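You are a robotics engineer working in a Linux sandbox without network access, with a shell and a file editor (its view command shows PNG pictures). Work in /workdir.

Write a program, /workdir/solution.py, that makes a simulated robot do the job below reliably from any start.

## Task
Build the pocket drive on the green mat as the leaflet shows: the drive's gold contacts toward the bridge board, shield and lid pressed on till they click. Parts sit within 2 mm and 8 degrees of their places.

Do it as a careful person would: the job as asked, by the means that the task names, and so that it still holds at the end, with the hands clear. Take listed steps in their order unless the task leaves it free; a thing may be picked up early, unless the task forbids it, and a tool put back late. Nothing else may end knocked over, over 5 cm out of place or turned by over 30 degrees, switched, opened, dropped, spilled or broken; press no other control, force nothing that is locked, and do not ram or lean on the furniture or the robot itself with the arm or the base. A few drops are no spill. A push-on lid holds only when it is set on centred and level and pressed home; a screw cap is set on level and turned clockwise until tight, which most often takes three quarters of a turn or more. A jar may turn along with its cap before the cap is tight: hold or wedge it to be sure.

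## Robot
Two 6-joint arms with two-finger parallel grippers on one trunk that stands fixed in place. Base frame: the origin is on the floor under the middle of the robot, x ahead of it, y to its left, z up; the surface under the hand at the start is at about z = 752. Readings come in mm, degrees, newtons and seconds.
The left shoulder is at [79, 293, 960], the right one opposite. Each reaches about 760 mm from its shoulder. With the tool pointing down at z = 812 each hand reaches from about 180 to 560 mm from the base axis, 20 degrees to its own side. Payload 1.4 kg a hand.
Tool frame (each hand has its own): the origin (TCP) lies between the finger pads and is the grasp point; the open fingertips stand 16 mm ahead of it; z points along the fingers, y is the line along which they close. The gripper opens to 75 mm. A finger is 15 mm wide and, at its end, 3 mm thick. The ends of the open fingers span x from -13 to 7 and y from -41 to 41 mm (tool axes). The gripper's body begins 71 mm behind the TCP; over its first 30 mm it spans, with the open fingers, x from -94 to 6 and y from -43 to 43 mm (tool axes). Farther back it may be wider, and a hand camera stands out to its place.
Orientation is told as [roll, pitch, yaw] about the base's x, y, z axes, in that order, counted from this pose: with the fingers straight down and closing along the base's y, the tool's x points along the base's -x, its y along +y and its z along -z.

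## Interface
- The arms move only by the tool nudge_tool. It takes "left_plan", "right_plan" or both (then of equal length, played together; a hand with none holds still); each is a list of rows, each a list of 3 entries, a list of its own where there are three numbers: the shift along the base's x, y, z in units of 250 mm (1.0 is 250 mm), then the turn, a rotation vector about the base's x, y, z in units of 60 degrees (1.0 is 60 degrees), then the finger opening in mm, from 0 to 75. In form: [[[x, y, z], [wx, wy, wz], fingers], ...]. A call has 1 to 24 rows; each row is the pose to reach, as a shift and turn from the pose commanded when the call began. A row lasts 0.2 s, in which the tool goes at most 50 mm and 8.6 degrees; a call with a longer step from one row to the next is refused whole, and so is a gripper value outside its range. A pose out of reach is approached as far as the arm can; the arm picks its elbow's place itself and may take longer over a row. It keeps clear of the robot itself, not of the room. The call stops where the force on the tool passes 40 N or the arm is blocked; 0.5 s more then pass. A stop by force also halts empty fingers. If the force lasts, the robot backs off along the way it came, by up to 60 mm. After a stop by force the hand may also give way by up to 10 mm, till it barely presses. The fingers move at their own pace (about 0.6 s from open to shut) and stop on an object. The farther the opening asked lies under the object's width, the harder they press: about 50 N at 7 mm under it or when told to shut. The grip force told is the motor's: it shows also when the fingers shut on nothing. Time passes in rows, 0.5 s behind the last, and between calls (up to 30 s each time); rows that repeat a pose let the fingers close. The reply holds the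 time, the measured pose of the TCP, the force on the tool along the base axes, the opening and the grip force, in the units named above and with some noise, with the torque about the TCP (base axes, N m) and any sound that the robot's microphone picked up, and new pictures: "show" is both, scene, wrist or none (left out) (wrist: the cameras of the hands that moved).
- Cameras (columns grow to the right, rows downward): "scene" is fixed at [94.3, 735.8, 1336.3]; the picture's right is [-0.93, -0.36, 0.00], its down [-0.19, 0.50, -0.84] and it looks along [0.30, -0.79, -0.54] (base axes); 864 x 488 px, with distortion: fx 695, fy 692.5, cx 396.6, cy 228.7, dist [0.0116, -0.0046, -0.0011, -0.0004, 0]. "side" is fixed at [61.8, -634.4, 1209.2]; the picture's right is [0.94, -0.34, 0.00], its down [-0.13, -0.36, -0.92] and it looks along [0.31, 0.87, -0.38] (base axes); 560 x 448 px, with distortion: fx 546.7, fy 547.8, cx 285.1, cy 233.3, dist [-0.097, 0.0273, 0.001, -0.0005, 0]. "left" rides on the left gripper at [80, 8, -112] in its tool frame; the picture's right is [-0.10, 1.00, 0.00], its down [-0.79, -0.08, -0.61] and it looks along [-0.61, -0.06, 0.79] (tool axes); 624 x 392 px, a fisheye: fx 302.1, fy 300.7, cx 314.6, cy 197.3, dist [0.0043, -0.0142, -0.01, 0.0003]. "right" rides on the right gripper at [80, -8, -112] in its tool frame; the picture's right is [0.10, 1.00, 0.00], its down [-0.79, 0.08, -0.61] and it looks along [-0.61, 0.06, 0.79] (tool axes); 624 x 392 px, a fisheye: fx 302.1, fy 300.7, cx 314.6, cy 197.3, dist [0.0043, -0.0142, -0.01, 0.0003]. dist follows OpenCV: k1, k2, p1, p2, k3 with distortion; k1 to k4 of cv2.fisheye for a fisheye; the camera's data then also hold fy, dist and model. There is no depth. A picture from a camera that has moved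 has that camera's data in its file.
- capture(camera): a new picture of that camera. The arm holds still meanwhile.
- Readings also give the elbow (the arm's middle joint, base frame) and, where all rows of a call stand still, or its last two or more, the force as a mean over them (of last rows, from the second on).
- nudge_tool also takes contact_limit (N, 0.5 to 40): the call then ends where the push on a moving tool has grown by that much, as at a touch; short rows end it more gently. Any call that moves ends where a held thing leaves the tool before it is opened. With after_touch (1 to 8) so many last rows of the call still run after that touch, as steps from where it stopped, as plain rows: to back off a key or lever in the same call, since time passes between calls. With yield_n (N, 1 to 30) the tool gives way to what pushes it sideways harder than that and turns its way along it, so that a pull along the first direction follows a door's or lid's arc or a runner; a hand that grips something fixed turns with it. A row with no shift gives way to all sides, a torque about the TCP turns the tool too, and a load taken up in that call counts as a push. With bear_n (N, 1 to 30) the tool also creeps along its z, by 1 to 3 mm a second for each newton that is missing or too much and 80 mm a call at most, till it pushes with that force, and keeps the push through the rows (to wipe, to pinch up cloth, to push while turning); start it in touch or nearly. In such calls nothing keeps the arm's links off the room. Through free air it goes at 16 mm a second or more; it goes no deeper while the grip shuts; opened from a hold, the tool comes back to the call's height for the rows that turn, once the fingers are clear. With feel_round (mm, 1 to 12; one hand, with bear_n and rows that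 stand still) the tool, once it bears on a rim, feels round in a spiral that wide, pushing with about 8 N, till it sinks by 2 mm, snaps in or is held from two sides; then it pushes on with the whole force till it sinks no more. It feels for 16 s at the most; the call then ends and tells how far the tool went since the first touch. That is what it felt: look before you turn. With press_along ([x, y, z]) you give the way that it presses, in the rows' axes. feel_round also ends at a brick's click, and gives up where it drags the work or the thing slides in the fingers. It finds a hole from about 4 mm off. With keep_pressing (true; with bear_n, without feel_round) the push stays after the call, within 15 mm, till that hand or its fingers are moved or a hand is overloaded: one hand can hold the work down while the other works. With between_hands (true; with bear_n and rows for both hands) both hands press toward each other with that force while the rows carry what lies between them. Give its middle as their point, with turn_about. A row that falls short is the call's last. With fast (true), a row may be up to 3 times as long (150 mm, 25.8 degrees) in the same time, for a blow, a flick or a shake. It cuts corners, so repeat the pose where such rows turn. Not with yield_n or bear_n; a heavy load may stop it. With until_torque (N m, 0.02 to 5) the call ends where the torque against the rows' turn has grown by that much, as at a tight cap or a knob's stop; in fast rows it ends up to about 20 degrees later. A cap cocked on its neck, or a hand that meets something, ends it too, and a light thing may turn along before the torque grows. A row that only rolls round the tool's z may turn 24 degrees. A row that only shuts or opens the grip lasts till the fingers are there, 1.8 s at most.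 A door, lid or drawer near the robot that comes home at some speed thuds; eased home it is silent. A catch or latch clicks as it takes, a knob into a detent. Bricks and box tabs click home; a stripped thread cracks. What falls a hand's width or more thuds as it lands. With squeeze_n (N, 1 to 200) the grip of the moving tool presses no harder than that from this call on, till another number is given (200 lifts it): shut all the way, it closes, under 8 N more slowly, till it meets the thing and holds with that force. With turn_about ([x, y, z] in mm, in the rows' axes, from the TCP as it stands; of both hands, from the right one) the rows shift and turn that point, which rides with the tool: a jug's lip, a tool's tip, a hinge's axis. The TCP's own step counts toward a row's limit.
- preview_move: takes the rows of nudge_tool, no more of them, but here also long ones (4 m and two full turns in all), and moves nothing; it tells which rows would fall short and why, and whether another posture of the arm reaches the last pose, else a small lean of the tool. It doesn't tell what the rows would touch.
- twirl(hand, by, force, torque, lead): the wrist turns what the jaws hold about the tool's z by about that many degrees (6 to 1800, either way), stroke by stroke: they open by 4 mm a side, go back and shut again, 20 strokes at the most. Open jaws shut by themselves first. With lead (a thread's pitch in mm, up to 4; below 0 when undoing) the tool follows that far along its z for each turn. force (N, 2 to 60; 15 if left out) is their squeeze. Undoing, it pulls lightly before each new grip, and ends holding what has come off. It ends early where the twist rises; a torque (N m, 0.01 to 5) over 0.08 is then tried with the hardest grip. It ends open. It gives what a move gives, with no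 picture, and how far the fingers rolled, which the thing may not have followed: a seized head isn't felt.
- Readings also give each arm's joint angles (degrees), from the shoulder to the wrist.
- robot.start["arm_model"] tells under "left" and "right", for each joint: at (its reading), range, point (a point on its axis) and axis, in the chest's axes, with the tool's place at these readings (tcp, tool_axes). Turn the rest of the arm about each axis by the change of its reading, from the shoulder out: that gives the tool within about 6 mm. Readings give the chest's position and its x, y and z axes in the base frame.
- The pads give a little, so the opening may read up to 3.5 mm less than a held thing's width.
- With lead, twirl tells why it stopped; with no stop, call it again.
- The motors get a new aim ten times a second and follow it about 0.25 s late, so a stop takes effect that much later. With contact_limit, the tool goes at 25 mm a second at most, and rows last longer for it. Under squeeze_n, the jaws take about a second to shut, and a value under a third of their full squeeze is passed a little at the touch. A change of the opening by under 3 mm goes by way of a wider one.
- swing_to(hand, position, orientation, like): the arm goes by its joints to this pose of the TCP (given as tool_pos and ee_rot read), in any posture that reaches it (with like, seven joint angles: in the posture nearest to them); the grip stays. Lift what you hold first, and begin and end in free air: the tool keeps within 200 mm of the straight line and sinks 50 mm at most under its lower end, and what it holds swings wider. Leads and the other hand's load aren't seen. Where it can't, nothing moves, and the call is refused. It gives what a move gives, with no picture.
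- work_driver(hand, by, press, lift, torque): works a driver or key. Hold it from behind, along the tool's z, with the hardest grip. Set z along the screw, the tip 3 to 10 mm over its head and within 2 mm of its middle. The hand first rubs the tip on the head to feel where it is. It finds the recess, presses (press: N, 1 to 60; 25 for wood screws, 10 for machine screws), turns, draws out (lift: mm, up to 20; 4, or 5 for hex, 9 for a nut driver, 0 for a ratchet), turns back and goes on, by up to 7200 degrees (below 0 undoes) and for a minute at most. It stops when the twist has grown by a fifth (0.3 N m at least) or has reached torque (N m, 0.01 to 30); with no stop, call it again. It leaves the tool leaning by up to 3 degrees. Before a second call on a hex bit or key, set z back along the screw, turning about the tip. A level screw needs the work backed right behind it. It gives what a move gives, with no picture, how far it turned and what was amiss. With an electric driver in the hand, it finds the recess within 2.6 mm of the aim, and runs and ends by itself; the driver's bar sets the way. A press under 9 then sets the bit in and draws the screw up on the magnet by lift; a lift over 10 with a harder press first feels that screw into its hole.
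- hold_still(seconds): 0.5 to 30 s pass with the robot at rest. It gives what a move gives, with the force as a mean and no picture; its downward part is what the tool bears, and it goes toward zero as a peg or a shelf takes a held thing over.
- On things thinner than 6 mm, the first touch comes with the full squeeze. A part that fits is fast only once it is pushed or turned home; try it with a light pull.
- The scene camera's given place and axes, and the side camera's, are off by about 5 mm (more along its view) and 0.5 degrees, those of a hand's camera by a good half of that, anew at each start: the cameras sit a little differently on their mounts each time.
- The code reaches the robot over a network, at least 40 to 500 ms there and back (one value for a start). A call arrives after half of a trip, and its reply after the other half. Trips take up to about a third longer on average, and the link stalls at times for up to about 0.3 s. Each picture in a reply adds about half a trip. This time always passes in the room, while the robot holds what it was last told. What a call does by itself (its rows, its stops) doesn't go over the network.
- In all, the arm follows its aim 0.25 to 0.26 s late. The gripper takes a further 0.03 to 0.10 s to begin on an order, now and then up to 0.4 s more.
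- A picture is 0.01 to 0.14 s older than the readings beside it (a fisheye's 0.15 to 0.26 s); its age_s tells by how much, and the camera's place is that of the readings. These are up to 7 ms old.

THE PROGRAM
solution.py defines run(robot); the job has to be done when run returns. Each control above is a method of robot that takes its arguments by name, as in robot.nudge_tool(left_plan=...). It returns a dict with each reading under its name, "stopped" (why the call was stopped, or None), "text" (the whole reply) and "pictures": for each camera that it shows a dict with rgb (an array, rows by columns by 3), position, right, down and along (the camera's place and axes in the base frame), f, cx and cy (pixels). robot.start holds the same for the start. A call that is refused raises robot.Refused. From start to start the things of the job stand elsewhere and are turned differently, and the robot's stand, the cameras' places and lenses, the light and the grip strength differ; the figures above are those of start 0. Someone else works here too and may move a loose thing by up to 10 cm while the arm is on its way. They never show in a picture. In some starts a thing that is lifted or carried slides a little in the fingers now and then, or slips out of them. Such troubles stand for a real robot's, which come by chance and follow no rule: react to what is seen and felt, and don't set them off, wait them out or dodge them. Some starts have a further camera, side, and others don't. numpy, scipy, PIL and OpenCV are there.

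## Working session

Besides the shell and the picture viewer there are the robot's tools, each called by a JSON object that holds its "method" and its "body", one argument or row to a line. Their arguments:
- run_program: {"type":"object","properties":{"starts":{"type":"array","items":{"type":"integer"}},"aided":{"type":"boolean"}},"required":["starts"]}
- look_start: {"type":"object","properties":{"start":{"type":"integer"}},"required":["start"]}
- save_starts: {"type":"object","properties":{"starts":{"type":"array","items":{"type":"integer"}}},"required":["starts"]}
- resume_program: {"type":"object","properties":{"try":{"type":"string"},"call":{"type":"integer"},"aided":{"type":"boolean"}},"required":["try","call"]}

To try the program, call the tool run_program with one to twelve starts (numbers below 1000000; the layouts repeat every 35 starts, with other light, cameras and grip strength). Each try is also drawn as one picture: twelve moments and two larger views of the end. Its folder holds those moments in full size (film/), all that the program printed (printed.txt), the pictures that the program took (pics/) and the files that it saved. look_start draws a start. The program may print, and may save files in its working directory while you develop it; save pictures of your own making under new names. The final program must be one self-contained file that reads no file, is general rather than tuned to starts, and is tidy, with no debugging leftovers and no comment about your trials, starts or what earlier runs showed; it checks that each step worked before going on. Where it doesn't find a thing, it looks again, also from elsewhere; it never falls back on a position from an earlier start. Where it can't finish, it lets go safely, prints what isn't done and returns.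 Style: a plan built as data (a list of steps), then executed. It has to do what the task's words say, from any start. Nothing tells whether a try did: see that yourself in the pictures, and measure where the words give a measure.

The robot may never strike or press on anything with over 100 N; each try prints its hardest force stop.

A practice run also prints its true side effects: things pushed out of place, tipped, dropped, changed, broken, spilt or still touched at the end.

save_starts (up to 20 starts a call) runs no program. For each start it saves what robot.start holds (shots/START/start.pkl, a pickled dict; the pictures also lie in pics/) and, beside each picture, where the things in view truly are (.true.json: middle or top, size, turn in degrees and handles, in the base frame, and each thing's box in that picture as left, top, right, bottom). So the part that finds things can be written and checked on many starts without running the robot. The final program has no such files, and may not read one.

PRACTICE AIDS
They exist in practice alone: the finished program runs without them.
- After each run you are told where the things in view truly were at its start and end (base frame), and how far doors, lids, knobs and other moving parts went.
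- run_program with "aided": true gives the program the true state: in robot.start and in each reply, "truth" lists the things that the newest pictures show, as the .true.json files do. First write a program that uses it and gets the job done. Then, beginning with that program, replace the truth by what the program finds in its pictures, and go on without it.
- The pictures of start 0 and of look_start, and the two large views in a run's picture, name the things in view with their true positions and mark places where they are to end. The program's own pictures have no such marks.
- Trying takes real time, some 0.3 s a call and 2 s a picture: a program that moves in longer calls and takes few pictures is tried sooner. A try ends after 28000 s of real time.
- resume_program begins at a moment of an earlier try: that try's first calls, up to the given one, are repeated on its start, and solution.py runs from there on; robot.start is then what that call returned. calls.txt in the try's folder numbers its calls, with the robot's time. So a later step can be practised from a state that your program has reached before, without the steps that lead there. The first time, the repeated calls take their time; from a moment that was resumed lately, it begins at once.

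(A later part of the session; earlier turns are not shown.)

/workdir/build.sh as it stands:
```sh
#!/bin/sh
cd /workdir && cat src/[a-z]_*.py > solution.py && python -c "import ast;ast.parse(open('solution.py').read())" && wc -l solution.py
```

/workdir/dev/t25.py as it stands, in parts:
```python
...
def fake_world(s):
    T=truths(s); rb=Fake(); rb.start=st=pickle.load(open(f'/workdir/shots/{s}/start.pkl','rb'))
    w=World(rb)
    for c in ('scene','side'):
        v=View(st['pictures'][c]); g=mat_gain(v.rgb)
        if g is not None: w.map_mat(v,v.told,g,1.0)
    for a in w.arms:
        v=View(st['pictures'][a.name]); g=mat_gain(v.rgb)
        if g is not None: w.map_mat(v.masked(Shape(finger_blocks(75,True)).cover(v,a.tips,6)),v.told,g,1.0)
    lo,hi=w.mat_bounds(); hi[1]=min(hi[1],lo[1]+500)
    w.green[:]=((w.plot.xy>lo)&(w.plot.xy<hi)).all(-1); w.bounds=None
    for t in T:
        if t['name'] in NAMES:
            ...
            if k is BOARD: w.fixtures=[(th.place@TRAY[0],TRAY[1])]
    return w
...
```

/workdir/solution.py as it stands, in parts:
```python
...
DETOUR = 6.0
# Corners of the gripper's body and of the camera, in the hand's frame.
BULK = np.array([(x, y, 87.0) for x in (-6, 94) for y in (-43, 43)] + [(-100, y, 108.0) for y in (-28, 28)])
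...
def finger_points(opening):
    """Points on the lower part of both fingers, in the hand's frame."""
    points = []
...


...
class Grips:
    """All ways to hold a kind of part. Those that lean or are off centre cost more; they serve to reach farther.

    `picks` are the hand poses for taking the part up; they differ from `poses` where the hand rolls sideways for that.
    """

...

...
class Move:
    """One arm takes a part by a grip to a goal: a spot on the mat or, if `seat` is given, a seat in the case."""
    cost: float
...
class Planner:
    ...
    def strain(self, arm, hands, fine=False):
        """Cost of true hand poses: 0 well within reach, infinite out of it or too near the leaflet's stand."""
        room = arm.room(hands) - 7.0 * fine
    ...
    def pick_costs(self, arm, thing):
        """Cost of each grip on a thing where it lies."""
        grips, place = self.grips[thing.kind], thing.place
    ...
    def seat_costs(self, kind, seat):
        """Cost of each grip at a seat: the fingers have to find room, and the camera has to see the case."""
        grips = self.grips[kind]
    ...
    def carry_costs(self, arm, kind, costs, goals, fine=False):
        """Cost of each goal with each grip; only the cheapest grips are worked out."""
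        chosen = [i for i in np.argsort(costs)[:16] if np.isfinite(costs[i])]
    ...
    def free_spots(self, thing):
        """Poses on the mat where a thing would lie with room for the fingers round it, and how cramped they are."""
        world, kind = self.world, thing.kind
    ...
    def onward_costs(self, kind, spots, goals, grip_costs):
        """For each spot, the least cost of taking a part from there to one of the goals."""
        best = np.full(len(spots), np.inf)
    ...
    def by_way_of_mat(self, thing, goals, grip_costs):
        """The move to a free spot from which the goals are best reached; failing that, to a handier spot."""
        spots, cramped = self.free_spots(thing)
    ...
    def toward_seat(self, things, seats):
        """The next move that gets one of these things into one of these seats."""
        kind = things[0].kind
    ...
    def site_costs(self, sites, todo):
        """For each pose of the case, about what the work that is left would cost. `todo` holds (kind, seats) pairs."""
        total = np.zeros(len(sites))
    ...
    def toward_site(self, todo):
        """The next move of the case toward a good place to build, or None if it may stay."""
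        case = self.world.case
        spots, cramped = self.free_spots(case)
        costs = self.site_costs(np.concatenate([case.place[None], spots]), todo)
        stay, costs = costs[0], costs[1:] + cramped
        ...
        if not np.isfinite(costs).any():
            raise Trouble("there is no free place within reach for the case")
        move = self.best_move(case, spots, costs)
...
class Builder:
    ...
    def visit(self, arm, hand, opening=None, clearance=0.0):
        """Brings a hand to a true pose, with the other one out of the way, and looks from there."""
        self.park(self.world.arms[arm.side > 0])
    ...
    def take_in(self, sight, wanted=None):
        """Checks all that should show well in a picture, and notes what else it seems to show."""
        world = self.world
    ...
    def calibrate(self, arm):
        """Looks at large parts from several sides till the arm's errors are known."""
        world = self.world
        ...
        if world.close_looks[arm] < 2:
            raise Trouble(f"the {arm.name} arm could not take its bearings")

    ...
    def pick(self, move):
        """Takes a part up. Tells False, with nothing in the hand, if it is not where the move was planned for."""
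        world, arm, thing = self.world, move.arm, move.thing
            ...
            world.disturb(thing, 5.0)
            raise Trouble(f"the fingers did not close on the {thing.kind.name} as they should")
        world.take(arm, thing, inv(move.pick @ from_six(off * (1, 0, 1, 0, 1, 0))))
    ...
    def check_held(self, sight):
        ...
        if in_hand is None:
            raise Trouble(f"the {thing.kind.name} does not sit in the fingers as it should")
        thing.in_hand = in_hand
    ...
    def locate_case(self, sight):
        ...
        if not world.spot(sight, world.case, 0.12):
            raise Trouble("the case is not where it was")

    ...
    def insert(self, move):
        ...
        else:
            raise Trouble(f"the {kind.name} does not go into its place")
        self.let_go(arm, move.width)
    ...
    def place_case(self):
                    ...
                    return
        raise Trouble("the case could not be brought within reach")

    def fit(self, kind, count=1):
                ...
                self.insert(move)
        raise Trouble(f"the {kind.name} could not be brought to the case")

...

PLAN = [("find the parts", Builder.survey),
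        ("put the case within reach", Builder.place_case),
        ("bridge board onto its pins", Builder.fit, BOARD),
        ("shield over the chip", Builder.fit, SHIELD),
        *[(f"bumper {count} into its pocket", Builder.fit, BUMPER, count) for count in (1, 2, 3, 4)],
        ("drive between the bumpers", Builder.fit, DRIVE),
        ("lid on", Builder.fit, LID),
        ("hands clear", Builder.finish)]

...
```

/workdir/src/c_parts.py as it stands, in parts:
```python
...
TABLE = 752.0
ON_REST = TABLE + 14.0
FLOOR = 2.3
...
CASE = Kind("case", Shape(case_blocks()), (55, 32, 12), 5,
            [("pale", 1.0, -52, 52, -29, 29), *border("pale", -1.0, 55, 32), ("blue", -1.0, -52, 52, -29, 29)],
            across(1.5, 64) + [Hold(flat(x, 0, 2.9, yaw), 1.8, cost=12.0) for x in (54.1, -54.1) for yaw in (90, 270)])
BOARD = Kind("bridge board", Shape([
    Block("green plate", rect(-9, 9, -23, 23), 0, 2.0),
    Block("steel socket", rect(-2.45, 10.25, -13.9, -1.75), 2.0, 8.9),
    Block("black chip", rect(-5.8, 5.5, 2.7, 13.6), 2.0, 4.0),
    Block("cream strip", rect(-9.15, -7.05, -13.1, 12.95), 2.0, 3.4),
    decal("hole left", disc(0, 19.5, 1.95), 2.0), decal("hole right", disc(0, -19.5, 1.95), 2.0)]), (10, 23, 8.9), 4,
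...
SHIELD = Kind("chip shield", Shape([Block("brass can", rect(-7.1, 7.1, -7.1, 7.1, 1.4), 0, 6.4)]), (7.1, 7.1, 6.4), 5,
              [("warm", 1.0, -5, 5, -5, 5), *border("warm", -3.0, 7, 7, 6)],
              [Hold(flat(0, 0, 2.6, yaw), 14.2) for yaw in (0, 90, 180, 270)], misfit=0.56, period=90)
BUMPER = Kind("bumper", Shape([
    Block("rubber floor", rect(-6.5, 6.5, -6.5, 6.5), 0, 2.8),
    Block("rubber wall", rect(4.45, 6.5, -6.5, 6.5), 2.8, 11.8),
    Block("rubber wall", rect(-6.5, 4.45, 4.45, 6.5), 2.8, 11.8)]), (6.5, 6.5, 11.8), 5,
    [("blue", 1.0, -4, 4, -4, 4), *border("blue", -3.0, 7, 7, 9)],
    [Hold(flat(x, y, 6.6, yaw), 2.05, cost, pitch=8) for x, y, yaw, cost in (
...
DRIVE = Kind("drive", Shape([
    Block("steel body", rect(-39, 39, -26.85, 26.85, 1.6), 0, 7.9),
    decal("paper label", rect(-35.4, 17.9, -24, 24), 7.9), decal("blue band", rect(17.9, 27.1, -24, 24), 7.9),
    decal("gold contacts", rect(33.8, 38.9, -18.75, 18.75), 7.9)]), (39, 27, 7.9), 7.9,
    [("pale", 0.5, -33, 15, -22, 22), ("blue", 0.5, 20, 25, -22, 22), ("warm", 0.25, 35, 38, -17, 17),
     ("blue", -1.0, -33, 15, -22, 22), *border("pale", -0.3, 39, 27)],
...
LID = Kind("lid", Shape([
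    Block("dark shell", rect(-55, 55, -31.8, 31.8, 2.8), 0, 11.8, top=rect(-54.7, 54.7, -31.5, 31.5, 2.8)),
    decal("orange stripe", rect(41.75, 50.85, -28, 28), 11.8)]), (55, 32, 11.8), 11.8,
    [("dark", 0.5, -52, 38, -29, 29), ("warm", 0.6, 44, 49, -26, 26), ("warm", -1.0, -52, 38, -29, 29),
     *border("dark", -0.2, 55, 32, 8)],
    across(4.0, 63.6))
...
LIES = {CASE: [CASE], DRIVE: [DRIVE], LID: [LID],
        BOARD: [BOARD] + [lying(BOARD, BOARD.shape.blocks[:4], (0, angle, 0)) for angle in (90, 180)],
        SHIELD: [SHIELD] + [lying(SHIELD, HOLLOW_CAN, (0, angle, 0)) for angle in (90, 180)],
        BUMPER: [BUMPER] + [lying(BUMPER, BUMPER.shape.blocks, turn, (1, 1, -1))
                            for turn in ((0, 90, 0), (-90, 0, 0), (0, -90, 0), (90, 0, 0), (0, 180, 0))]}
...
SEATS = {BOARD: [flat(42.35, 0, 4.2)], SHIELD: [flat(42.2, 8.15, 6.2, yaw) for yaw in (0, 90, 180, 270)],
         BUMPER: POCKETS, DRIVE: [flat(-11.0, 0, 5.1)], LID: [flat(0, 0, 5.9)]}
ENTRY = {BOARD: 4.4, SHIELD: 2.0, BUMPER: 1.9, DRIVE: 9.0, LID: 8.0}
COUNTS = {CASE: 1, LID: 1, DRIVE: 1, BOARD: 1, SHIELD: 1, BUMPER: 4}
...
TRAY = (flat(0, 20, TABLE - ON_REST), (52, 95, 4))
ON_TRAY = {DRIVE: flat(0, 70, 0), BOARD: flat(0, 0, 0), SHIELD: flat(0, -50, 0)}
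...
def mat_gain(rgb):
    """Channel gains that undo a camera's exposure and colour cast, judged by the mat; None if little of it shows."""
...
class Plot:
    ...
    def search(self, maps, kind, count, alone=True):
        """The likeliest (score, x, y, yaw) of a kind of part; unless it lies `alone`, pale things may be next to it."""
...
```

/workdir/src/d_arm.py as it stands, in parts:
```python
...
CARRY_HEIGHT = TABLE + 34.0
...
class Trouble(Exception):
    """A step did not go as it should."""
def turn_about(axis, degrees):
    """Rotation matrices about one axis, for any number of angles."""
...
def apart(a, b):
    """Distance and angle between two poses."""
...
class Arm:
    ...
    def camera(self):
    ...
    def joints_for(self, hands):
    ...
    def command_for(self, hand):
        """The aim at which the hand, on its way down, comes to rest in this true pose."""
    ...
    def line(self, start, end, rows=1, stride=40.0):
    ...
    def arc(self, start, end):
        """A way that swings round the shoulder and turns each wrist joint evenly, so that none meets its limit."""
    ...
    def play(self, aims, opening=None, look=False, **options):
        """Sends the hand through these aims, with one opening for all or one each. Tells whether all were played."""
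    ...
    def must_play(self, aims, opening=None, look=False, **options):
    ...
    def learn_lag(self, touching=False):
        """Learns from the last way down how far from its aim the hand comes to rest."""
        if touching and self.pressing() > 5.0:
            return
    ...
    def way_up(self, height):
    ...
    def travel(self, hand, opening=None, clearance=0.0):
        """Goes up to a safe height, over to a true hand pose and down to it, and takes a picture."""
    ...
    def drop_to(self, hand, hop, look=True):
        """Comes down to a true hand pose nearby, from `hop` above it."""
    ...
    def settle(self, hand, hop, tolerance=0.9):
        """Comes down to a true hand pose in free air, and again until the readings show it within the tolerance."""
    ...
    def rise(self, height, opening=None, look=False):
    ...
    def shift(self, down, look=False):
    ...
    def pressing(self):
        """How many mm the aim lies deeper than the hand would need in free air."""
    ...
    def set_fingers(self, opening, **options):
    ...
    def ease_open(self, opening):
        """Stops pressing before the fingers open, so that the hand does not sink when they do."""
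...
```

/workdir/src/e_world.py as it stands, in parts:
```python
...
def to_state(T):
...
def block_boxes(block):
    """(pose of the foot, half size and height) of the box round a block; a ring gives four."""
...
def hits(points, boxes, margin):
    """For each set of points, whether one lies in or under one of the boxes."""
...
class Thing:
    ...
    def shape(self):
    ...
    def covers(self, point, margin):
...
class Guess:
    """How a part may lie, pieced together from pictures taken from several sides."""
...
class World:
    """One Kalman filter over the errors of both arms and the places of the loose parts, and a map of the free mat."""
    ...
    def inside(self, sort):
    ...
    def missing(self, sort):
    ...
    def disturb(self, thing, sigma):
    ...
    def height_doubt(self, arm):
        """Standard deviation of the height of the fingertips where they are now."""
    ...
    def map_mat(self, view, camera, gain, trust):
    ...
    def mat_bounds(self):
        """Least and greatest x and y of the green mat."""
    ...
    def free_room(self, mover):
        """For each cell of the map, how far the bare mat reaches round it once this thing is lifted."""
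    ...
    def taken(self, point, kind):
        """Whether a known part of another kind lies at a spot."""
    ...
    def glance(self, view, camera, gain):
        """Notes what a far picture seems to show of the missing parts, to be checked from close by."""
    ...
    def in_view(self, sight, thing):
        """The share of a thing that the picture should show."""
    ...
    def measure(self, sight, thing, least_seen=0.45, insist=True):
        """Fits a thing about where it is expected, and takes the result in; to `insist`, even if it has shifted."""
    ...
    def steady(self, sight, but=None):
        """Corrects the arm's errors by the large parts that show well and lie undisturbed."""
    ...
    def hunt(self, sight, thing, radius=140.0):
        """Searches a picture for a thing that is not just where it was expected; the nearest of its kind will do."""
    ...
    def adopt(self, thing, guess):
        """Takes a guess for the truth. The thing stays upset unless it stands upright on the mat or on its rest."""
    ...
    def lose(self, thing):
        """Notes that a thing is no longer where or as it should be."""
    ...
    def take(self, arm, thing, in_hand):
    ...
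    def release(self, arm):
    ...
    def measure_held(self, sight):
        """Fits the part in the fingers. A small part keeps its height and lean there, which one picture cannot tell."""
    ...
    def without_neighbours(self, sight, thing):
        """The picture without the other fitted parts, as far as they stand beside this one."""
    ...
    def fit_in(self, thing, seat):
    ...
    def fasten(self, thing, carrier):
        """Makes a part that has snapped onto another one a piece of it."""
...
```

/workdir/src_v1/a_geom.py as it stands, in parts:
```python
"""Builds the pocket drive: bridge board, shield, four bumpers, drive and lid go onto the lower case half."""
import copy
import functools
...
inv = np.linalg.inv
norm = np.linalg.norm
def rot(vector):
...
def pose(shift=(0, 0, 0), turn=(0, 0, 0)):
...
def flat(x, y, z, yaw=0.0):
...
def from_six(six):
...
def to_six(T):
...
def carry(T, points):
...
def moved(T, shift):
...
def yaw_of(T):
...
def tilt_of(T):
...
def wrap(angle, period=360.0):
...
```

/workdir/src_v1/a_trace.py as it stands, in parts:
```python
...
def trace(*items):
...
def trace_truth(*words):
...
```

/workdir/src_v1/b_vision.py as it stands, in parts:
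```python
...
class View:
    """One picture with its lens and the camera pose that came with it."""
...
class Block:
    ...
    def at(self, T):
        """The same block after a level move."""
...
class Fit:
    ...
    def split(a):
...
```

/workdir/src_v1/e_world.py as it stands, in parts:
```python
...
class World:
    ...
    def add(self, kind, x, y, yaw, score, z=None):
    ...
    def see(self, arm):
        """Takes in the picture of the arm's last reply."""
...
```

```bash
cd /workdir && cat > src/f_plan.py <<'E'


# ---------------------------------------------------------------- choosing arms, grips and places

PITCHES = (0, 8, -8, 16, -16, 24, -24, 32, 38, -37)
ROLLS = {DRIVE: (0, 5, -5, 9, -9, 13, -13), LID: (0, 4, -4, 6.5, -6.5)}
PICK_GAPS, RELEASE_GAP = (12.0, 6.5), 5.5
DETOUR = 6.0
TIP_OVER = 75.0
# The lower edges of the gripper's body and of the camera, in the hand's frame.
BULK = np.array([(x, y, 87.0) for x in (-6, 94) for y in (-43, -14, 14, 43)] + [(-100, y, 108.0) for y in (-28, 0, 28)])


@functools.lru_cache(None)
def finger_points(opening):
    """Points on the lower part of both fingers, in the hand's frame."""
    points = []
    for z in (0, 1, 3, 5, 8, 12, 18, 25):
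        back, thickness = np.interp(z, (0, 1, 25), (4.8, 6.7, 26.9)), np.interp(z, (0, 1, 25), (2.3, 2.7, 7.5))
        for share in np.linspace(0, 1, 6):
            outer = thickness + share * (min(thickness, 3) - thickness)
            points += [(share * (back + 5.5) - 5.5, s * (opening / 2 + y), z) for s in (1, -1) for y in (0, outer)]
    return np.array(points)


class Grips:
    """All ways to hold a kind of part. Those that lean or are off centre cost more; they serve to reach farther.

    `picks` are the hand poses for taking the part up; they differ from `poses` where the hand rolls sideways for that.
    """

    def __init__(self, kind):
        ways = []
        for number, hold in enumerate(kind.holds):
            T, width = hold.pose, hold.width
            slides = (0, 14, -14, 28, -28) + (40, -40) * (kind is not DRIVE) if width > 50 else (0,)
            pitches = [pitch for pitch in PITCHES if abs(pitch) <= hold.pitch and (pitch > -30 or not kind.big)]
            for pitch, slide, roll in itertools.product(pitches, slides, ROLLS.get(kind, (0,))):
                raised = max(0.0, 5.5 * abs(math.sin(math.radians(pitch))) - hold.sink)
                lean = pose((slide, 0, raised), (0, -pitch, 0))
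                sink = max(0.0, T[2, 3] + width / 2 * abs(math.sin(math.radians(roll))) - kind.half[2] + 3.2)
                cost = hold.cost + (pitch / 9) ** 2 + (slide / 16) ** 2 + T[2, 3] / 10 + 2.5 * abs(roll)
                ways.append((T @ lean, T @ pose((0, 0, -sink * bool(roll)), (roll, 0, 0)) @ lean, width, cost, number,
                             hold.firm and abs(pitch) <= 8 and abs(slide) <= 14 and not roll))
        self.poses, self.picks, self.widths, self.costs, self.holds, self.exact = map(np.array, zip(*ways))
        self.on_pick = [np.array([carry(T, np.vstack([finger_points(min(75.0, width + gap)), BULK]))
                                  for T, width in zip(self.picks, self.widths)]) for gap in PICK_GAPS]

    def fingers(self, gap):
        return np.array([carry(T, finger_points(width + gap)) for T, width in zip(self.poses, self.widths)])


@dataclass
class Move:
    """One arm takes a part by a grip to a goal: a spot on the mat or, if `seat` is given, a seat in the case."""
    cost: float
    arm: Arm
    thing: Thing
    hold: int
    pick: np.ndarray
    grip: np.ndarray
    width: float
    opening: float
    goal: np.ndarray
    seat: np.ndarray = None
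    final: bool = True


class Planner:
    def __init__(self, world):
        self.world = world
        self.grips = {kind: Grips(kind) for kinds in LIES.values() for kind in kinds}

    def strain(self, arm, hands, fine=False):
        """Cost of true hand poses: 0 well within reach, infinite out of it or too near the leaflet's stand."""
        room = arm.room(hands) - 7.0 * fine
        bulk = BULK @ np.swapaxes(hands[..., :3, :3], -1, -2) + hands[..., None, :3, 3]
        clear = (bulk[..., 0] - 0.4 * (bulk[..., 2] - TABLE) < self.world.mat_bounds()[1][0] + 30).all(-1)
        costs = np.where((room > 3) & clear, np.square(np.maximum(0, 14 - room) / 7), np.inf)
        if bulk[..., 2].min() < TABLE + 32:
            costs = costs + 30.0 * hits(bulk, self.world.boxes(), 6.0) + np.where(bulk[..., 2].min(-1) < TABLE + 7, np.inf, 0)
        return costs

    def crowding(self, thing):
        """For each opening and each grip, the cost of what stands in the fingers' way where a thing lies."""
        place, costs = thing.place, []
        boxes = self.world.boxes(thing, thing.middle) + [(place @ T, half) for T, half in thing.riders]
        boxes = [(T, half) for T, half in boxes if norm(T[:2, 3] - place[:2, 3]) < 130 + norm(half[:2])]
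        for points in self.grips[thing.kind].on_pick:
            fingers = carry(place, points)
            costs.append(2.0 * len(costs) + 2.0 * hits(fingers, boxes[len(self.world.fixtures):], 4.0)
                         + 30.0 * hits(fingers, boxes, 0.5) + np.where(fingers[..., 2].min(1) < TABLE - 1, np.inf, 0))
        return np.array(costs)

    def pick_costs(self, arm, thing, crowding):
        """Cost of each grip on a thing where it lies."""
        grips = self.grips[thing.kind]
        failures = sum(12.0 * (grips.holds == hold) for hold in thing.failed_holds)
        return grips.costs + crowding.min(0) + failures + self.strain(arm, thing.place @ grips.picks)

    def seat_costs(self, kind, seat):
        """Cost of each grip at a seat: the fingers have to find room, and the camera has to see the case."""
        grips = self.grips[kind]
        earlier = [k for k in list(SEATS)[:list(SEATS).index(kind)] if not self.world.inside(k)]
        blocks = self.world.case.shape.blocks + [b.at(T) for k in earlier for T in SEATS[k][:COUNTS[k]] for b in k.shape.blocks]
        boxes = [box for block in blocks for box in block_boxes(block)]
        fingers = carry(seat, np.concatenate([grips.fingers(0), grips.fingers(RELEASE_GAP)], 1)[grips.exact])
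        hidden = np.maximum(0, inv(seat @ grips.poses[grips.exact])[:, 0, 3]) / 12
        costs = np.full(len(grips.exact), np.inf)
        costs[grips.exact] = np.where(hits(fingers, boxes, 0.5), np.inf, hidden + 1.5 * hits(fingers, boxes, 1.5))
        return costs

    def carry_costs(self, arm, kind, costs, goals, fine=False):
        """Cost of each goal with each grip; only the cheapest grips are worked out."""
        chosen = [i for i in np.argsort(costs)[:16] if np.isfinite(costs[i])]
        total = np.full((len(goals), len(costs)), np.inf)
        for i in chosen:
            total[:, i] = costs[i] + self.strain(arm, goals @ self.grips[kind].poses[i], fine)
        return total

    def best_move(self, thing, goals, extra=0.0, grip_costs=0.0, fine=False):
        """The cheapest move of a thing to one of these goals, each with its extra cost. A held thing keeps its grip."""
        grips, crowding, moves = self.grips[thing.kind], self.crowding(thing), []
        for arm in self.world.arms:
            costs = self.carry_costs(arm, thing.kind, self.pick_costs(arm, thing, crowding) + grip_costs, goals, fine)
            costs += np.reshape(extra, (-1, 1)) + 0.3 * (arm is not self.world.active)
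            goal, i = np.unravel_index(costs.argmin(), costs.shape)
            opening = min(75.0, grips.widths[i] + PICK_GAPS[crowding[:, i].argmin()])
            moves.append(Move(costs[goal, i], arm, thing, grips.holds[i], grips.picks[i], grips.poses[i], grips.widths[i],
                              opening, goals[goal]))
        return min(moves, key=lambda move: move.cost)

    def free_spots(self, thing):
        """Poses on the mat where a thing would lie with room for the fingers round it, and how cramped they are."""
        world, kind = self.world, thing.kind
        room, (low, high) = world.free_room(thing), world.mat_bounds()
        spots = np.array([flat(x, y, TABLE, yaw) for x in np.arange(low[0] + 30, high[0] - 30, 18)
                          for y in np.arange(low[1] + 30, high[1] - 30, 18) for yaw in range(0, 360, 30)])
        outline = np.array([(x * kind.half[0], y * kind.half[1], 0, 1) for x in np.linspace(-1, 1, 7) for y in (-1, 0, 1)])
        cells = np.round(((spots @ outline.T)[:, :2] - world.plot.corner[:, None]) / world.plot.step).astype(int)
        least = room[np.clip(cells[:, 0], 0, room.shape[0] - 1), np.clip(cells[:, 1], 0, room.shape[1] - 1)].min(1)
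        roomy = least >= min(16, least.max())
        return spots[roomy], np.square(np.maximum(0, 34 - least[roomy]) / 12) + np.where(least.max() < 6, np.inf, 0)

    def handy_spots(self, thing):
        """Free spots, each with a cost that is low where both arms get at it well and it is not far."""
        spots, cramped = self.free_spots(thing)
        reach = [self.strain(arm, spots @ self.grips[thing.kind].poses[0]) for arm in self.world.arms]
        far = norm(spots[:, :2, 3] - thing.place[:2, 3], axis=1) / 300
        return spots, cramped + far, np.minimum(reach, 10).sum(0)

    def onward_costs(self, kind, spots, goals, grip_costs):
        """For each spot, the least cost of taking a part from there to one of the goals."""
        best = np.full(len(spots), np.inf)
        for arm in self.world.arms:
            at_goal = np.min([self.grips[kind].costs + costs + self.strain(arm, goal @ self.grips[kind].poses, kind is not CASE)
                              for goal, costs in zip(goals, grip_costs)], 0)
            best = np.minimum(best, self.carry_costs(arm, kind, at_goal, spots).min(1))
        return best

    def by_way_of_mat(self, thing, goals, grip_costs):
        """The move to a free spot from which the goals are best reached; failing that, to a handier spot."""
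        spots, costs, unhandy = self.handy_spots(thing)
        onward = np.minimum(self.onward_costs(thing.kind, spots, goals, grip_costs), 30 + unhandy)
        move = self.best_move(thing, spots, costs + onward)
        move.cost, move.final = move.cost + DETOUR, False
        return move

    def toward_seat(self, things, seats):
        """The next move that gets one of these things into one of these seats."""
        kind = things[0].kind
        goals, grip_costs = [self.world.case.place @ seat for seat in seats], [self.seat_costs(kind, s) for s in seats]
        moves = []
        for thing in things:
            for seat, goal, costs in zip(seats, goals, grip_costs):
                moves.append(self.best_move(thing, goal[None], grip_costs=costs, fine=True))
                moves[-1].seat = seat
        if min(move.cost for move in moves) > DETOUR + 1:
            moves += [self.by_way_of_mat(thing, goals, grip_costs) for thing in things]
        return reachable(min(moves, key=lambda move: move.cost))

    def toward_upright(self, thing):
        """The next move for an upset part: onto the free mat, and tipped over toward upright if that can be done."""
        kind, grips = thing.kind, self.grips[thing.kind]
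        spots, costs, unhandy = self.handy_spots(thing)
        tips = []
        if kind is not kind.sort and tilt_of(thing.place) < 12:
            axes = [np.array(axis, float) for axis in ((1, 0, 0), (-1, 0, 0), (0, 1, 0), (0, -1, 0))]
            for axis in (a for a in axes if (rot(90 * a) @ kind.up)[2] > kind.up[2] + 0.5):
                turn = pose(turn=TIP_OVER * axis)
                turn[2, 3] = -carry(turn, kind.shape.points)[:, 2].min()
                fitting = (np.abs(grips.poses[:, :3, 1] @ axis) > 0.9) & ((turn @ grips.poses)[:, 2, 2] > 0.72)
                lands_on_wall = np.abs(kind.shape.points.mean(0) @ np.cross(axis, (0, 0, 1)) - 1) < 0.9
                tips.append(self.best_move(thing, spots @ turn, costs + unhandy / 2 - 3.0 * lands_on_wall,
                                           np.where(fitting, 0.0, np.inf)))
        tip = min(tips, key=lambda move: move.cost, default=None)
        if tip is not None and tip.cost < 44:
            return tip
        clear = np.minimum(norm(spots[:, :2, 3] - thing.place[:2, 3], axis=1), 60)
        return reachable(self.best_move(thing, spots, 2 * costs + unhandy - clear / 10 * bool(tips)))

    def rest_for(self, arm):
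        """A free spot for the part that an arm holds."""
        thing = arm.held
        spots, costs, unhandy = self.handy_spots(thing)
        costs = costs + unhandy / 2 + self.strain(arm, spots @ thing.move.grip)
        return reachable(dataclasses.replace(thing.move, cost=costs.min(), goal=spots[costs.argmin()], seat=None))

    def site_costs(self, sites, todo):
        """For each pose of the case, about what the work that is left would cost. `todo` holds (kind, seats) pairs."""
        total = np.zeros(len(sites))
        crowding = {thing: self.crowding(thing) for thing in self.world.known()}
        picks = {(arm, thing): self.pick_costs(arm, thing, crowding[thing]) for arm in self.world.arms for thing in crowding}
        for kind, seats in todo:
            best = np.full(len(sites), np.inf)
            for seat in seats:
                at_seat = self.seat_costs(kind, seat)
                for arm in self.world.arms:
                    direct = np.min([picks[arm, t] for t in self.world.known(kind)] + [self.grips[kind].costs + DETOUR], 0)
                    best = np.minimum(best, self.carry_costs(arm, kind, direct + at_seat, sites @ seat, True).min(1))
            total += best
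        return total

    def toward_site(self, todo, content):
        """The next move of the case toward a good place to build, or None if it may stay.

        If `content`, it stays wherever the work can be done at all.
        """
        case = self.world.case
        stay = self.site_costs(case.place[None], todo)[0]
        if content and np.isfinite(stay):
            return None
        spots, cramped = self.free_spots(case)
        costs = self.site_costs(spots, todo) + cramped
        if stay <= costs.min() + 2 * DETOUR and np.isfinite(stay):
            return None
        if not np.isfinite(costs).any():
            raise Trouble("there is no free place within reach for the case")
        move = self.best_move(case, spots, costs)
        if move.cost > costs.min() + 40:
            best = np.argsort(costs)[:12]
            move = self.by_way_of_mat(case, spots[best], costs[best] - costs.min())
        return None if stay <= move.cost + DETOUR / 2 and np.isfinite(stay) else reachable(move)

    def viewpoint(self, arm, point, distance, unlike=()):
        """(cost, hand pose) from which the arm's camera sees a point well, if possible turned away from some yaws."""
        eye, hands, costs = inv(arm.tips)[:3, 3], [], []
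        for pitch in (0, 12, 24, -12):
            for slant in (16, 25):
                ray = np.array([math.sin(math.radians(slant)), 0, -math.cos(math.radians(slant))])
                for yaw in range(0, 360, 15):
                    turn = turn_about(2, yaw) @ turn_about(1, -pitch)
                    hands.append(pose(point - turn @ (eye + distance * ray), turn))
                    hands[-1][2, 3] = max(hands[-1][2, 3], CARRY_HEIGHT + 4)
                    alike = sum(max(0, 90 - abs(wrap(yaw - other))) / 15 for other in unlike)
                    costs.append((pitch / 12) ** 2 + slant / 30 + alike)
        hands = np.array(hands)
        joints = arm.joints_for(hands)
        costs = costs + self.strain(arm, hands) + np.abs(joints - arm.joints).mean(1) / 40 + np.abs(joints[:, 5]) / 150
        return costs.min() + 1.5 * (arm is not self.world.active), hands[costs.argmin()]


def reachable(move):
    if not np.isfinite(move.cost):
        raise Trouble(f"no way was found to move the {move.thing.kind.name}")
    return move
E
sed -i 's/^import copy$/import copy\nimport dataclasses/' src/a_geom.py
cat > src/g_job.py <<'E'


# ---------------------------------------------------------------- handling

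SQUEEZE = 30.0
OVERSHOOT = 2.5
CLEAR = 17.0
HOVER = 22.0
HIGH = 110.0
PRESS_LIMIT = 32.0
TOUCH_SPOT = (-11.0, 0.0, FLOOR)
# The lid goes on board end first, so that its wall passes the socket: (shift along, height, lean) of that end's edge.
LID_EDGE = flat(53.2, 0, 0)
LID_HOOKED = (2.0, 3.0, 4.5)
LID_WAY = [(0.0, 3.0, 4.5), (-2.2, 3.0, 4.5), (-2.4, 2.2, 3.0), (-2.4, 1.4, 1.5), (-2.2, 0.0, 0.0), (-2.0, -OVERSHOOT, 0.0)]
PRESS_SPOTS = {SHIELD: (0.0, 0.0), LID: (0.0, 28.0, -28.0)}
# How far a fitted part may seem to be from its seat: sideways, in height, in lean and in yaw.
TOLERANCES = {BOARD: (1.6, 1.4, 4.5, 5.0), BUMPER: (1.6, 1.2, 6.5, 7.0), DRIVE: (1.9, 1.4, 1.8, 3.0)}


class Aim:
    """Where to land a part next, given the landings that missed its seat."""

    def __init__(self):
        self.grid = np.mgrid[-2:2.01:0.1, -2:2.01:0.1].transpose(1, 2, 0)
        self.belief = np.exp(-np.square(self.grid).sum(-1) / (2 * 0.5 ** 2))

    def missed(self, offset):
        self.belief *= 1 - 0.85 * (np.abs(self.grid - offset).max(-1) < 0.6)

    def target(self, seat):
        chance = cv2.GaussianBlur(self.belief, (0, 0), 5)
        return seat @ flat(*self.grid[np.unravel_index(chance.argmax(), chance.shape)], 0)


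class Builder:
    def __init__(self, robot):
        self.robot, self.world = robot, World(robot)
        self.planner = Planner(self.world)
        self.parked, self.started, self.case_placed = set(), False, False

    # -------- moving and looking

    def park(self, arm):
        if arm in self.parked:
            return
        if arm.hand[2, 3] < TABLE + HIGH:
            arm.rise(12.0)
        goal = flat(300, 380 * arm.side, TABLE + 197)
        inward = arm.base[:2] - arm.aim[:2, 3]
        inward *= max(0.0, 1 - 400 / norm(inward))
        lifted = moved(arm.aim, (*inward, max(0.0, TABLE + HIGH - arm.aim[2, 3])))
        arm.must_play(arm.line(arm.aim, lifted) + arm.arc(lifted, goal))
        self.parked.add(arm)

    def visit(self, arm, hand, opening=None, clearance=0.0):
        """Brings a hand to a true pose, with the other one out of the way, and looks from there."""
        self.park(self.world.arms[arm.side > 0])
        if arm in self.parked:
            clearance = max(clearance, 60.0)
        self.parked.discard(arm)
        self.world.active = arm
        arm.travel(hand, opening, clearance)
        return self.world.see(arm)

    def look_at(self, point, distance=190.0, arms=None, unlike=()):
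        """A picture of a point, from another side than these yaws if that can be; None if no camera gets there."""
        options = []
        for arm in arms or self.world.arms:
            margin = 50.0 * (self.world.close_looks[arm] < 2)
            options.append((*self.planner.viewpoint(arm, np.array(point), distance + margin, unlike), arm))
        cost, hand, arm = min(options, key=lambda option: option[0])
        if not np.isfinite(cost):
            return None
        try:
            return self.visit(arm, hand, 75.0, 25.0 * (self.world.close_looks[arm] < 2))
        except Trouble:
            if arm.reply["stopped"]:
                raise
            return None

    def look_round(self, point, count, distance=170.0, unlike=()):
        """Pictures of a point from so many sides, by an arm whose errors are known."""
        unlike = list(unlike)
        for _ in range(count):
            arms = [arm for arm in self.world.arms if self.world.close_looks[arm] >= 4]
            sight = self.look_at(point, distance, arms, unlike) or self.look_at(point, distance, unlike=unlike)
            if sight is not None:
                unlike.append(yaw_of(sight.arm.hand))
                yield sight

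    def take_in(self, sight, wanted=None):
        """Checks all that should show well in a picture, and notes what else it seems to show."""
        world = self.world
        for thing in sorted(world.loose, key=lambda t: (not t.measured, not t.kind.big, -t.score)):
            if thing.upset or not (thing.kind.big or world.close_looks[sight.arm]):
                continue
            near = norm(thing.middle - sight.camera[:3, 3]) < (320 if thing.kind.big else 250)
            if thing is not wanted and not (near and world.in_view(sight, thing) > 0.9):
                continue
            if thing.measured:
                if thing.kind.big and not world.spot(sight, thing):
                    if self.case_placed:
                        world.lose(thing)
                    else:
                        thing.measured, thing.score = False, 1.0
            elif world.missing(thing.kind) and not world.taken(thing.middle, thing.kind):
                if not world.hunt(sight, thing, 50.0 + 90.0 * (thing is wanted)):
                    thing.score -= 0.5 + 1.0 * (thing is wanted)
        known = world.known()
        world.loose = [t for t in world.loose if t in known or (
            t.score > 0.3 and world.missing(t.kind) and not any(other.covers(t.middle, 4) for other in known))]
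        world.glance(sight.view, sight.camera, sight.gain)
        lead = next((t for kind in (DRIVE, BOARD) for t in world.known(kind) if t.place[2, 3] > ON_REST - 3), None)
        if lead is not None and not self.case_placed:
            frame = lead.place @ inv(ON_TRAY[lead.kind])
            for kind in (kind for kind in ON_TRAY if world.missing(kind) and not world.fixtures):
                world.add(kind, frame @ ON_TRAY[kind], 1.95)
            world.fixtures = [(frame @ TRAY[0], TRAY[1])]

    def sweep_points(self):
        low, high = self.world.mat_bounds()
        shares = [(0.3, 0.8), (0.72, 0.8), (0.72, 0.5), (0.3, 0.5), (0.3, 0.2), (0.72, 0.2)]
        return [(*(low + share * (high - low)), TABLE) for share in np.array(shares)]

    def find(self, kind):
        """Looks, first where something like it was seen and then all over the mat, till all of a kind are known."""
        world = self.world
        sweep = [(point, distance) for distance in (270.0, 210.0) for point in self.sweep_points()]
        for _ in range(30):
            hints = [t for t in world.loose if t.kind is kind and t not in world.known()]
            if not world.missing(kind) or not (hints or sweep):
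                break
            hint = max(hints, key=lambda t: t.score, default=None)
            if hint is not None:
                sight = self.look_at(hint.place[:3, 3])
                if sight is None:
                    world.loose.remove(hint)
            else:
                sight = self.look_at(*sweep.pop(0), unlike=[yaw_of(arm.hand) for arm in world.arms])
            if sight is not None:
                self.take_in(sight, hint)
                self.calibrate(sight.arm)
        for _ in range(world.missing(kind)):
            world.lose(world.add(kind, flat(*self.sweep_points()[3]), 0.0))

    def calibrate(self, arm):
        """Looks at large parts from several sides till the arm's errors are known."""
        world = self.world
        for attempt in range(8):
            if world.close_looks[arm] >= 4:
                return
            large = sorted((t for t in world.loose if t.kind.big and not t.upset),
                           key=lambda t: norm(t.middle - arm.base) - 100 * t.score)
            if large:
                thing = large[attempt // 2 % len(large)]
                sight = self.look_at(thing.place[:3, 3], arms=[arm], unlike=[yaw_of(arm.hand)] * bool(attempt))
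            else:
                thing, sight = None, self.look_at(self.sweep_points()[attempt % 6], 270.0, arms=[arm])
            if sight is not None:
                self.take_in(sight, thing)
        if world.close_looks[arm] < 2:
            raise Trouble(f"the {arm.name} arm could not take its bearings")

    def examine(self, thing):
        """Finds an upset part, and works out from several sides how it lies."""
        world, last = self.world, thing.middle
        thing.measured = False
        nearest = sorted(self.sweep_points(), key=lambda point: norm(point - last))
        for point, distance in [(last, 190.0), (last, 230.0)] + [(point, 250.0) for point in nearest * 2]:
            sight = self.look_at(point, distance, unlike=[yaw_of(arm.hand) for arm in world.arms] * (distance > 200))
            if sight is None:
                continue
            world.steady(sight)
            guesses = world.search(sight, thing)
            if guesses and apart(guesses[0].place, sight.camera)[0] > 215 and not thing.kind.big:
                sight = self.look_at(guesses[0].place[:3, 3], 170.0) or sight
                world.steady(sight)
                guesses = world.search(sight, thing)
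            if not guesses:
                continue
            for other in itertools.chain([sight], self.look_round(guesses[0].place[:3, 3], 2, 160.0 + 30 * thing.kind.big,
                                                                  [yaw_of(sight.arm.hand)])):
                if other is not sight:
                    world.steady(other)
                for guess in guesses:
                    guess.add(other.view, other.gain, inv(other.camera), 0.25)
            best = min(guesses, key=lambda guess: np.mean(guess.misfits))
            trace("examined", [(g.kind.up, np.array(g.misfits)) for g in guesses], to_state(best.place))
            trace_truth(thing.kind.name.split()[-1])
            if sum(misfit < 1 for misfit in best.misfits) >= 2:
                return world.adopt(thing, best)
        raise Trouble(f"the {thing.kind.name} was not found")

    # -------- taking up and putting down

    def pick(self, move):
        """Takes a part up. Tells False, with nothing in the hand, if it is not where the move was planned for."""
        world, arm, thing = self.world, move.arm, move.thing
        trace("move", arm.name, thing.kind.name, to_six(move.pick), to_six(move.goal), move.cost, move.seat is not None)
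        if world.close_looks[arm] < 4:
            self.calibrate(arm)
            return False
        planned = thing.place
        sight = self.visit(arm, planned @ move.pick @ flat(0, 0, HOVER), 75.0, 10.0 * thing.upset)
        world.steady(sight, thing)
        if thing.upset:
            world.measure(sight, thing, 0.3)
        elif not world.spot(sight, thing, 0.3):
            world.lose(thing)
            raise Trouble(f"the {thing.kind.name} is not where it was")
        distance, angle = apart(planned, thing.place)
        trace("pick", thing.kind.name, to_six(thing.place), "moved", distance, angle, "doubt", world.height_doubt(arm))
        trace_truth(thing.kind.name.split()[-1])
        if distance > 8 or angle > 10:
            return False
        arm.set_fingers(move.opening)
        self.grasp(move, thing.place, move.pick)
        return True

    def grasp(self, move, place, grip):
        """Comes down round a part with the fingers open, grips it and lifts it a little."""
        world, arm, thing = self.world, move.arm, move.thing
        thing.move = move
        try:
            arm.settle(place @ grip, thing.kind.half[2] + 4.0)
            arm.set_fingers(0.0, squeeze_n=SQUEEZE)
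            off = to_six(inv(grip) @ inv(place) @ arm.hand)
            trace("gripped", off, arm.width, move.width)
            if arm.width < 1.0 or abs(arm.width - move.width) > (6.0 if thing.upset else 0.5 + move.width / 25):
                raise Trouble(f"the fingers did not close on the {thing.kind.name} as they should")
        except Trouble:
            thing.failed_holds.append(move.hold)
            world.lose(thing)
            raise
        thing.failed_holds = []
        world.take(arm, thing, inv(grip @ from_six(off * (1, 0, 1, 0, 1, 0))))
        arm.rise(14.0, look=True)
        self.check_held(world.see(arm))

    def check_held(self, sight):
        thing = sight.arm.held
        in_hand = self.world.measure_held(sight)
        if in_hand is not None:
            thing.in_hand = in_hand
        elif not thing.upset:
            thing.upset = True
            raise Trouble(f"the {thing.kind.name} does not sit in the fingers as it should")

    def let_go(self, arm, gap):
        arm.ease_open(min(75.0, arm.width + gap))
        self.world.release(arm)
        arm.rise(18.0)

    def set_down(self, move):
        arm, thing = move.arm, move.thing
        hand = move.goal @ move.grip
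        self.check_held(self.visit(arm, moved(hand, (0, 0, HOVER)), clearance=10.0 * thing.upset))
        points = np.vstack([carry(thing.in_hand, thing.kind.shape.points), finger_points(2.0)])
        arm.drop_to(moved(hand, (0, 0, TABLE - carry(hand, points)[:, 2].min() - 2.0)), 16.0, look=False)
        for _ in range(3):
            if arm.pressing() < 1.0:
                arm.shift(2.0)
        self.let_go(arm, 9.5)

    # -------- fitting

    def locate_case(self, sight):
        world = self.world
        world.disturb(world.case, 0.3)
        if not world.spot(sight, world.case, 0.12):
            world.lose(world.case)
            raise Trouble("the case is not where it was")

    def observe(self, arm, where):
        """Looks how far the held part is from a pose in the case. The lid hides the case, so the readings have to do."""
        sight, thing = self.world.see(arm), arm.held
        if thing.kind.big:
            self.check_held(sight)
        if thing.kind is not LID:
            self.locate_case(sight)
        trace_truth(thing.kind.name.split()[-1], "lower", "bridge")
        return to_six(inv(where) @ inv(self.world.case.place) @ thing.place)

    def hand_for(self, arm, where):
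        return self.world.case.place @ where @ inv(arm.held.in_hand)

    def lower(self, arm, where, height, touching=False):
        """Brings the held part down to this height over a pose in the case, where it may be `touching` something."""
        goal = moved(where, (0, 0, height))
        arm.drop_to(self.hand_for(arm, goal), max(8.0, CLEAR - goal[2, 3]))
        arm.learn_lag(touching)

    def touch_down(self, move):
        """Rests a small part on the case's floor to learn how high it sits in the fingers, and regrips it if need be."""
        arm, thing, spot = move.arm, move.thing, pose(TOUCH_SPOT, move.seat[:3, :3])
        for _ in range(3):
            self.lower(arm, spot, -3.5, touching=True)
            for _ in range(3):
                if arm.pressing() < 2.2:
                    arm.shift(2.0, look=True)
            off = self.observe(arm, spot)
            thing.in_hand = thing.gripped = thing.in_hand @ flat(0, 0, -off[2])
            wrong = (inv(thing.in_hand) - move.grip)[2, 3]
            trace("touch", off, "pressing", arm.pressing(), "grip off by", wrong)
            self.check_held(self.world.see(arm))
            if -1.5 < wrong < 2.0:
                return
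            self.regrip(move)
        raise Trouble(f"the {thing.kind.name} cannot be held at the right height")

    def regrip(self, move):
        """Lets go of the part where it stands on the case's floor, and grips it anew."""
        place = flat(*move.thing.place[:2, 3], TABLE + FLOOR, yaw_of(move.thing.place))
        move.arm.ease_open(move.width + PICK_GAPS[1])
        self.grasp(move, place, move.grip)

    def land(self, move, target):
        """Sets the held part on its seat, or on what is in the way, and tells how far from the seat it came to rest."""
        arm, kind = move.arm, move.thing.kind
        self.lower(arm, target, max(-OVERSHOOT, ENTRY[kind] - 4.5), touching=True)
        off = self.observe(arm, move.seat)
        trace("landed", kind.name, off, "pressing", arm.pressing())
        for _ in range(4):
            if kind in (BOARD, DRIVE) and 0.7 < off[2] < ENTRY[kind] - 0.7 and arm.pressing() < 4.0:
                arm.shift(min(5.0, off[2] + 1.5), look=True)
                off = self.observe(arm, move.seat)
                trace("deeper", off, "pressing", arm.pressing())
        return off

    def land_lid(self, move, target):
        """Hooks the lid over the board end, draws it against the posts there and lays it down."""
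        arm = move.arm

        def on_way(along, height, lean):
            return target @ LID_EDGE @ pose((along, 0, height), (0, lean, 0)) @ inv(LID_EDGE)

        self.lower(arm, self.lid_aside(move), 0.0)
        self.check_held(sight := self.world.see(arm))
        self.locate_case(sight)
        self.lower(arm, on_way(*LID_HOOKED), 7.0)
        trace("lid hover", self.observe(arm, on_way(*LID_HOOKED)))
        self.lower(arm, on_way(*LID_HOOKED), 0.0, touching=True)
        off = self.observe(arm, move.seat)
        edge = carry(move.seat @ from_six(off), LID_EDGE[:3, 3]) - carry(move.seat, LID_EDGE[:3, 3])
        trace("hooked", off, edge, "pressing", arm.pressing())
        if edge[2] < LID_HOOKED[1] + 1.8:
            arm.must_play([arm.command_for(self.hand_for(arm, on_way(*step))) for step in LID_WAY], look=True)
            off = self.observe(arm, move.seat)
            trace("laid", off, "pressing", arm.pressing())
        self.world.disturb(self.world.case, 2.0)
        return np.r_[0.0, edge[1], off[2] + 0.5 * abs(off[4]), off[3:]]

    @staticmethod
    def lid_aside(move):
        """A pose of the held lid from which the camera sees one end of the case."""
        return moved(move.seat, (0, 0, 14.0)) @ move.grip @ flat(24, 0, 0) @ inv(move.grip)

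    def insert(self, move):
        world, arm, thing, seat, kind = self.world, move.arm, move.thing, move.seat, move.thing.kind
        first = moved(seat, (0, 0, ENTRY[kind] + 6.0)) if kind.big else pose(np.add(TOUCH_SPOT, (0, 0, 16.0)), seat[:3, :3])
        sight = self.visit(arm, self.hand_for(arm, self.lid_aside(move) if kind is LID else first))
        self.check_held(sight)
        self.locate_case(sight)
        aim, arm.snapped = Aim(), False
        for attempt in range(4 if kind is LID else 9):
            if attempt % 3 == 0 and kind is not LID:
                if not kind.big:
                    self.touch_down(move)
                self.lower(arm, seat, ENTRY[kind] + 4.0)
                trace("hover", self.observe(arm, seat))
            off = (self.land_lid if kind is LID else self.land)(move, aim.target(seat))
            if arm.snapped or (off[2] < (1.5 if kind is LID else 1.0) and np.abs(off[:2]).max() < 1.8):
                self.let_go(arm, RELEASE_GAP)
                world.fit_in(thing, seat)
                thing.checked, thing.clicked = False, arm.snapped
                return
            aim.missed(off[:2])
        raise Trouble(f"the {kind.name} does not go into its place")

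    def free_seats(self, kind):
        seats = SEATS[kind]
        if kind is SHIELD and self.world.inside(BOARD):
            seats = [self.world.inside(BOARD)[0].seat @ inv(SEATS[BOARD][0]) @ seat for seat in seats]
        return [seat for seat in seats if all(apart(seat, t.seat)[0] > 5 for t in self.world.inside(kind))]

    # -------- the steps of the plan

    def survey(self):
        world, pictures = self.world, self.robot.start["pictures"]
        if not self.started:
            self.started = True
            views = [View(pictures[name]) for name in ("scene", "side") if name in pictures]
            views = [(view, view.told, mat_gain(view.rgb)) for view in views]
            views += [(sight.view, sight.camera, sight.gain) for sight in map(world.see, world.arms)]
            views = [(view, camera, gain) for view, camera, gain in views if gain is not None]
            for view in views:
                world.map_mat(*view, 1.0)
            for view in views:
                world.glance(*view)
        for kind in [*COUNTS] * 2:
            self.find(kind)
        for t in world.loose:
            trace("found", t.kind.name, t.measured, t.upset, world.state[t.slot])

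    def gather(self):
        """Brings all upset parts to stand upright on the mat; those that may lie on others come first."""
        order = [CASE, LID, DRIVE, SHIELD, BUMPER, BOARD]
        for _ in range(12):
            upset = sorted((t for t in self.world.loose if t.upset), key=lambda t: order.index(t.kind.sort))
            if not upset:
                return
            self.examine(upset[0])
            if upset[0].upset:
                move = self.planner.toward_upright(upset[0])
                if self.pick(move):
                    self.set_down(move)
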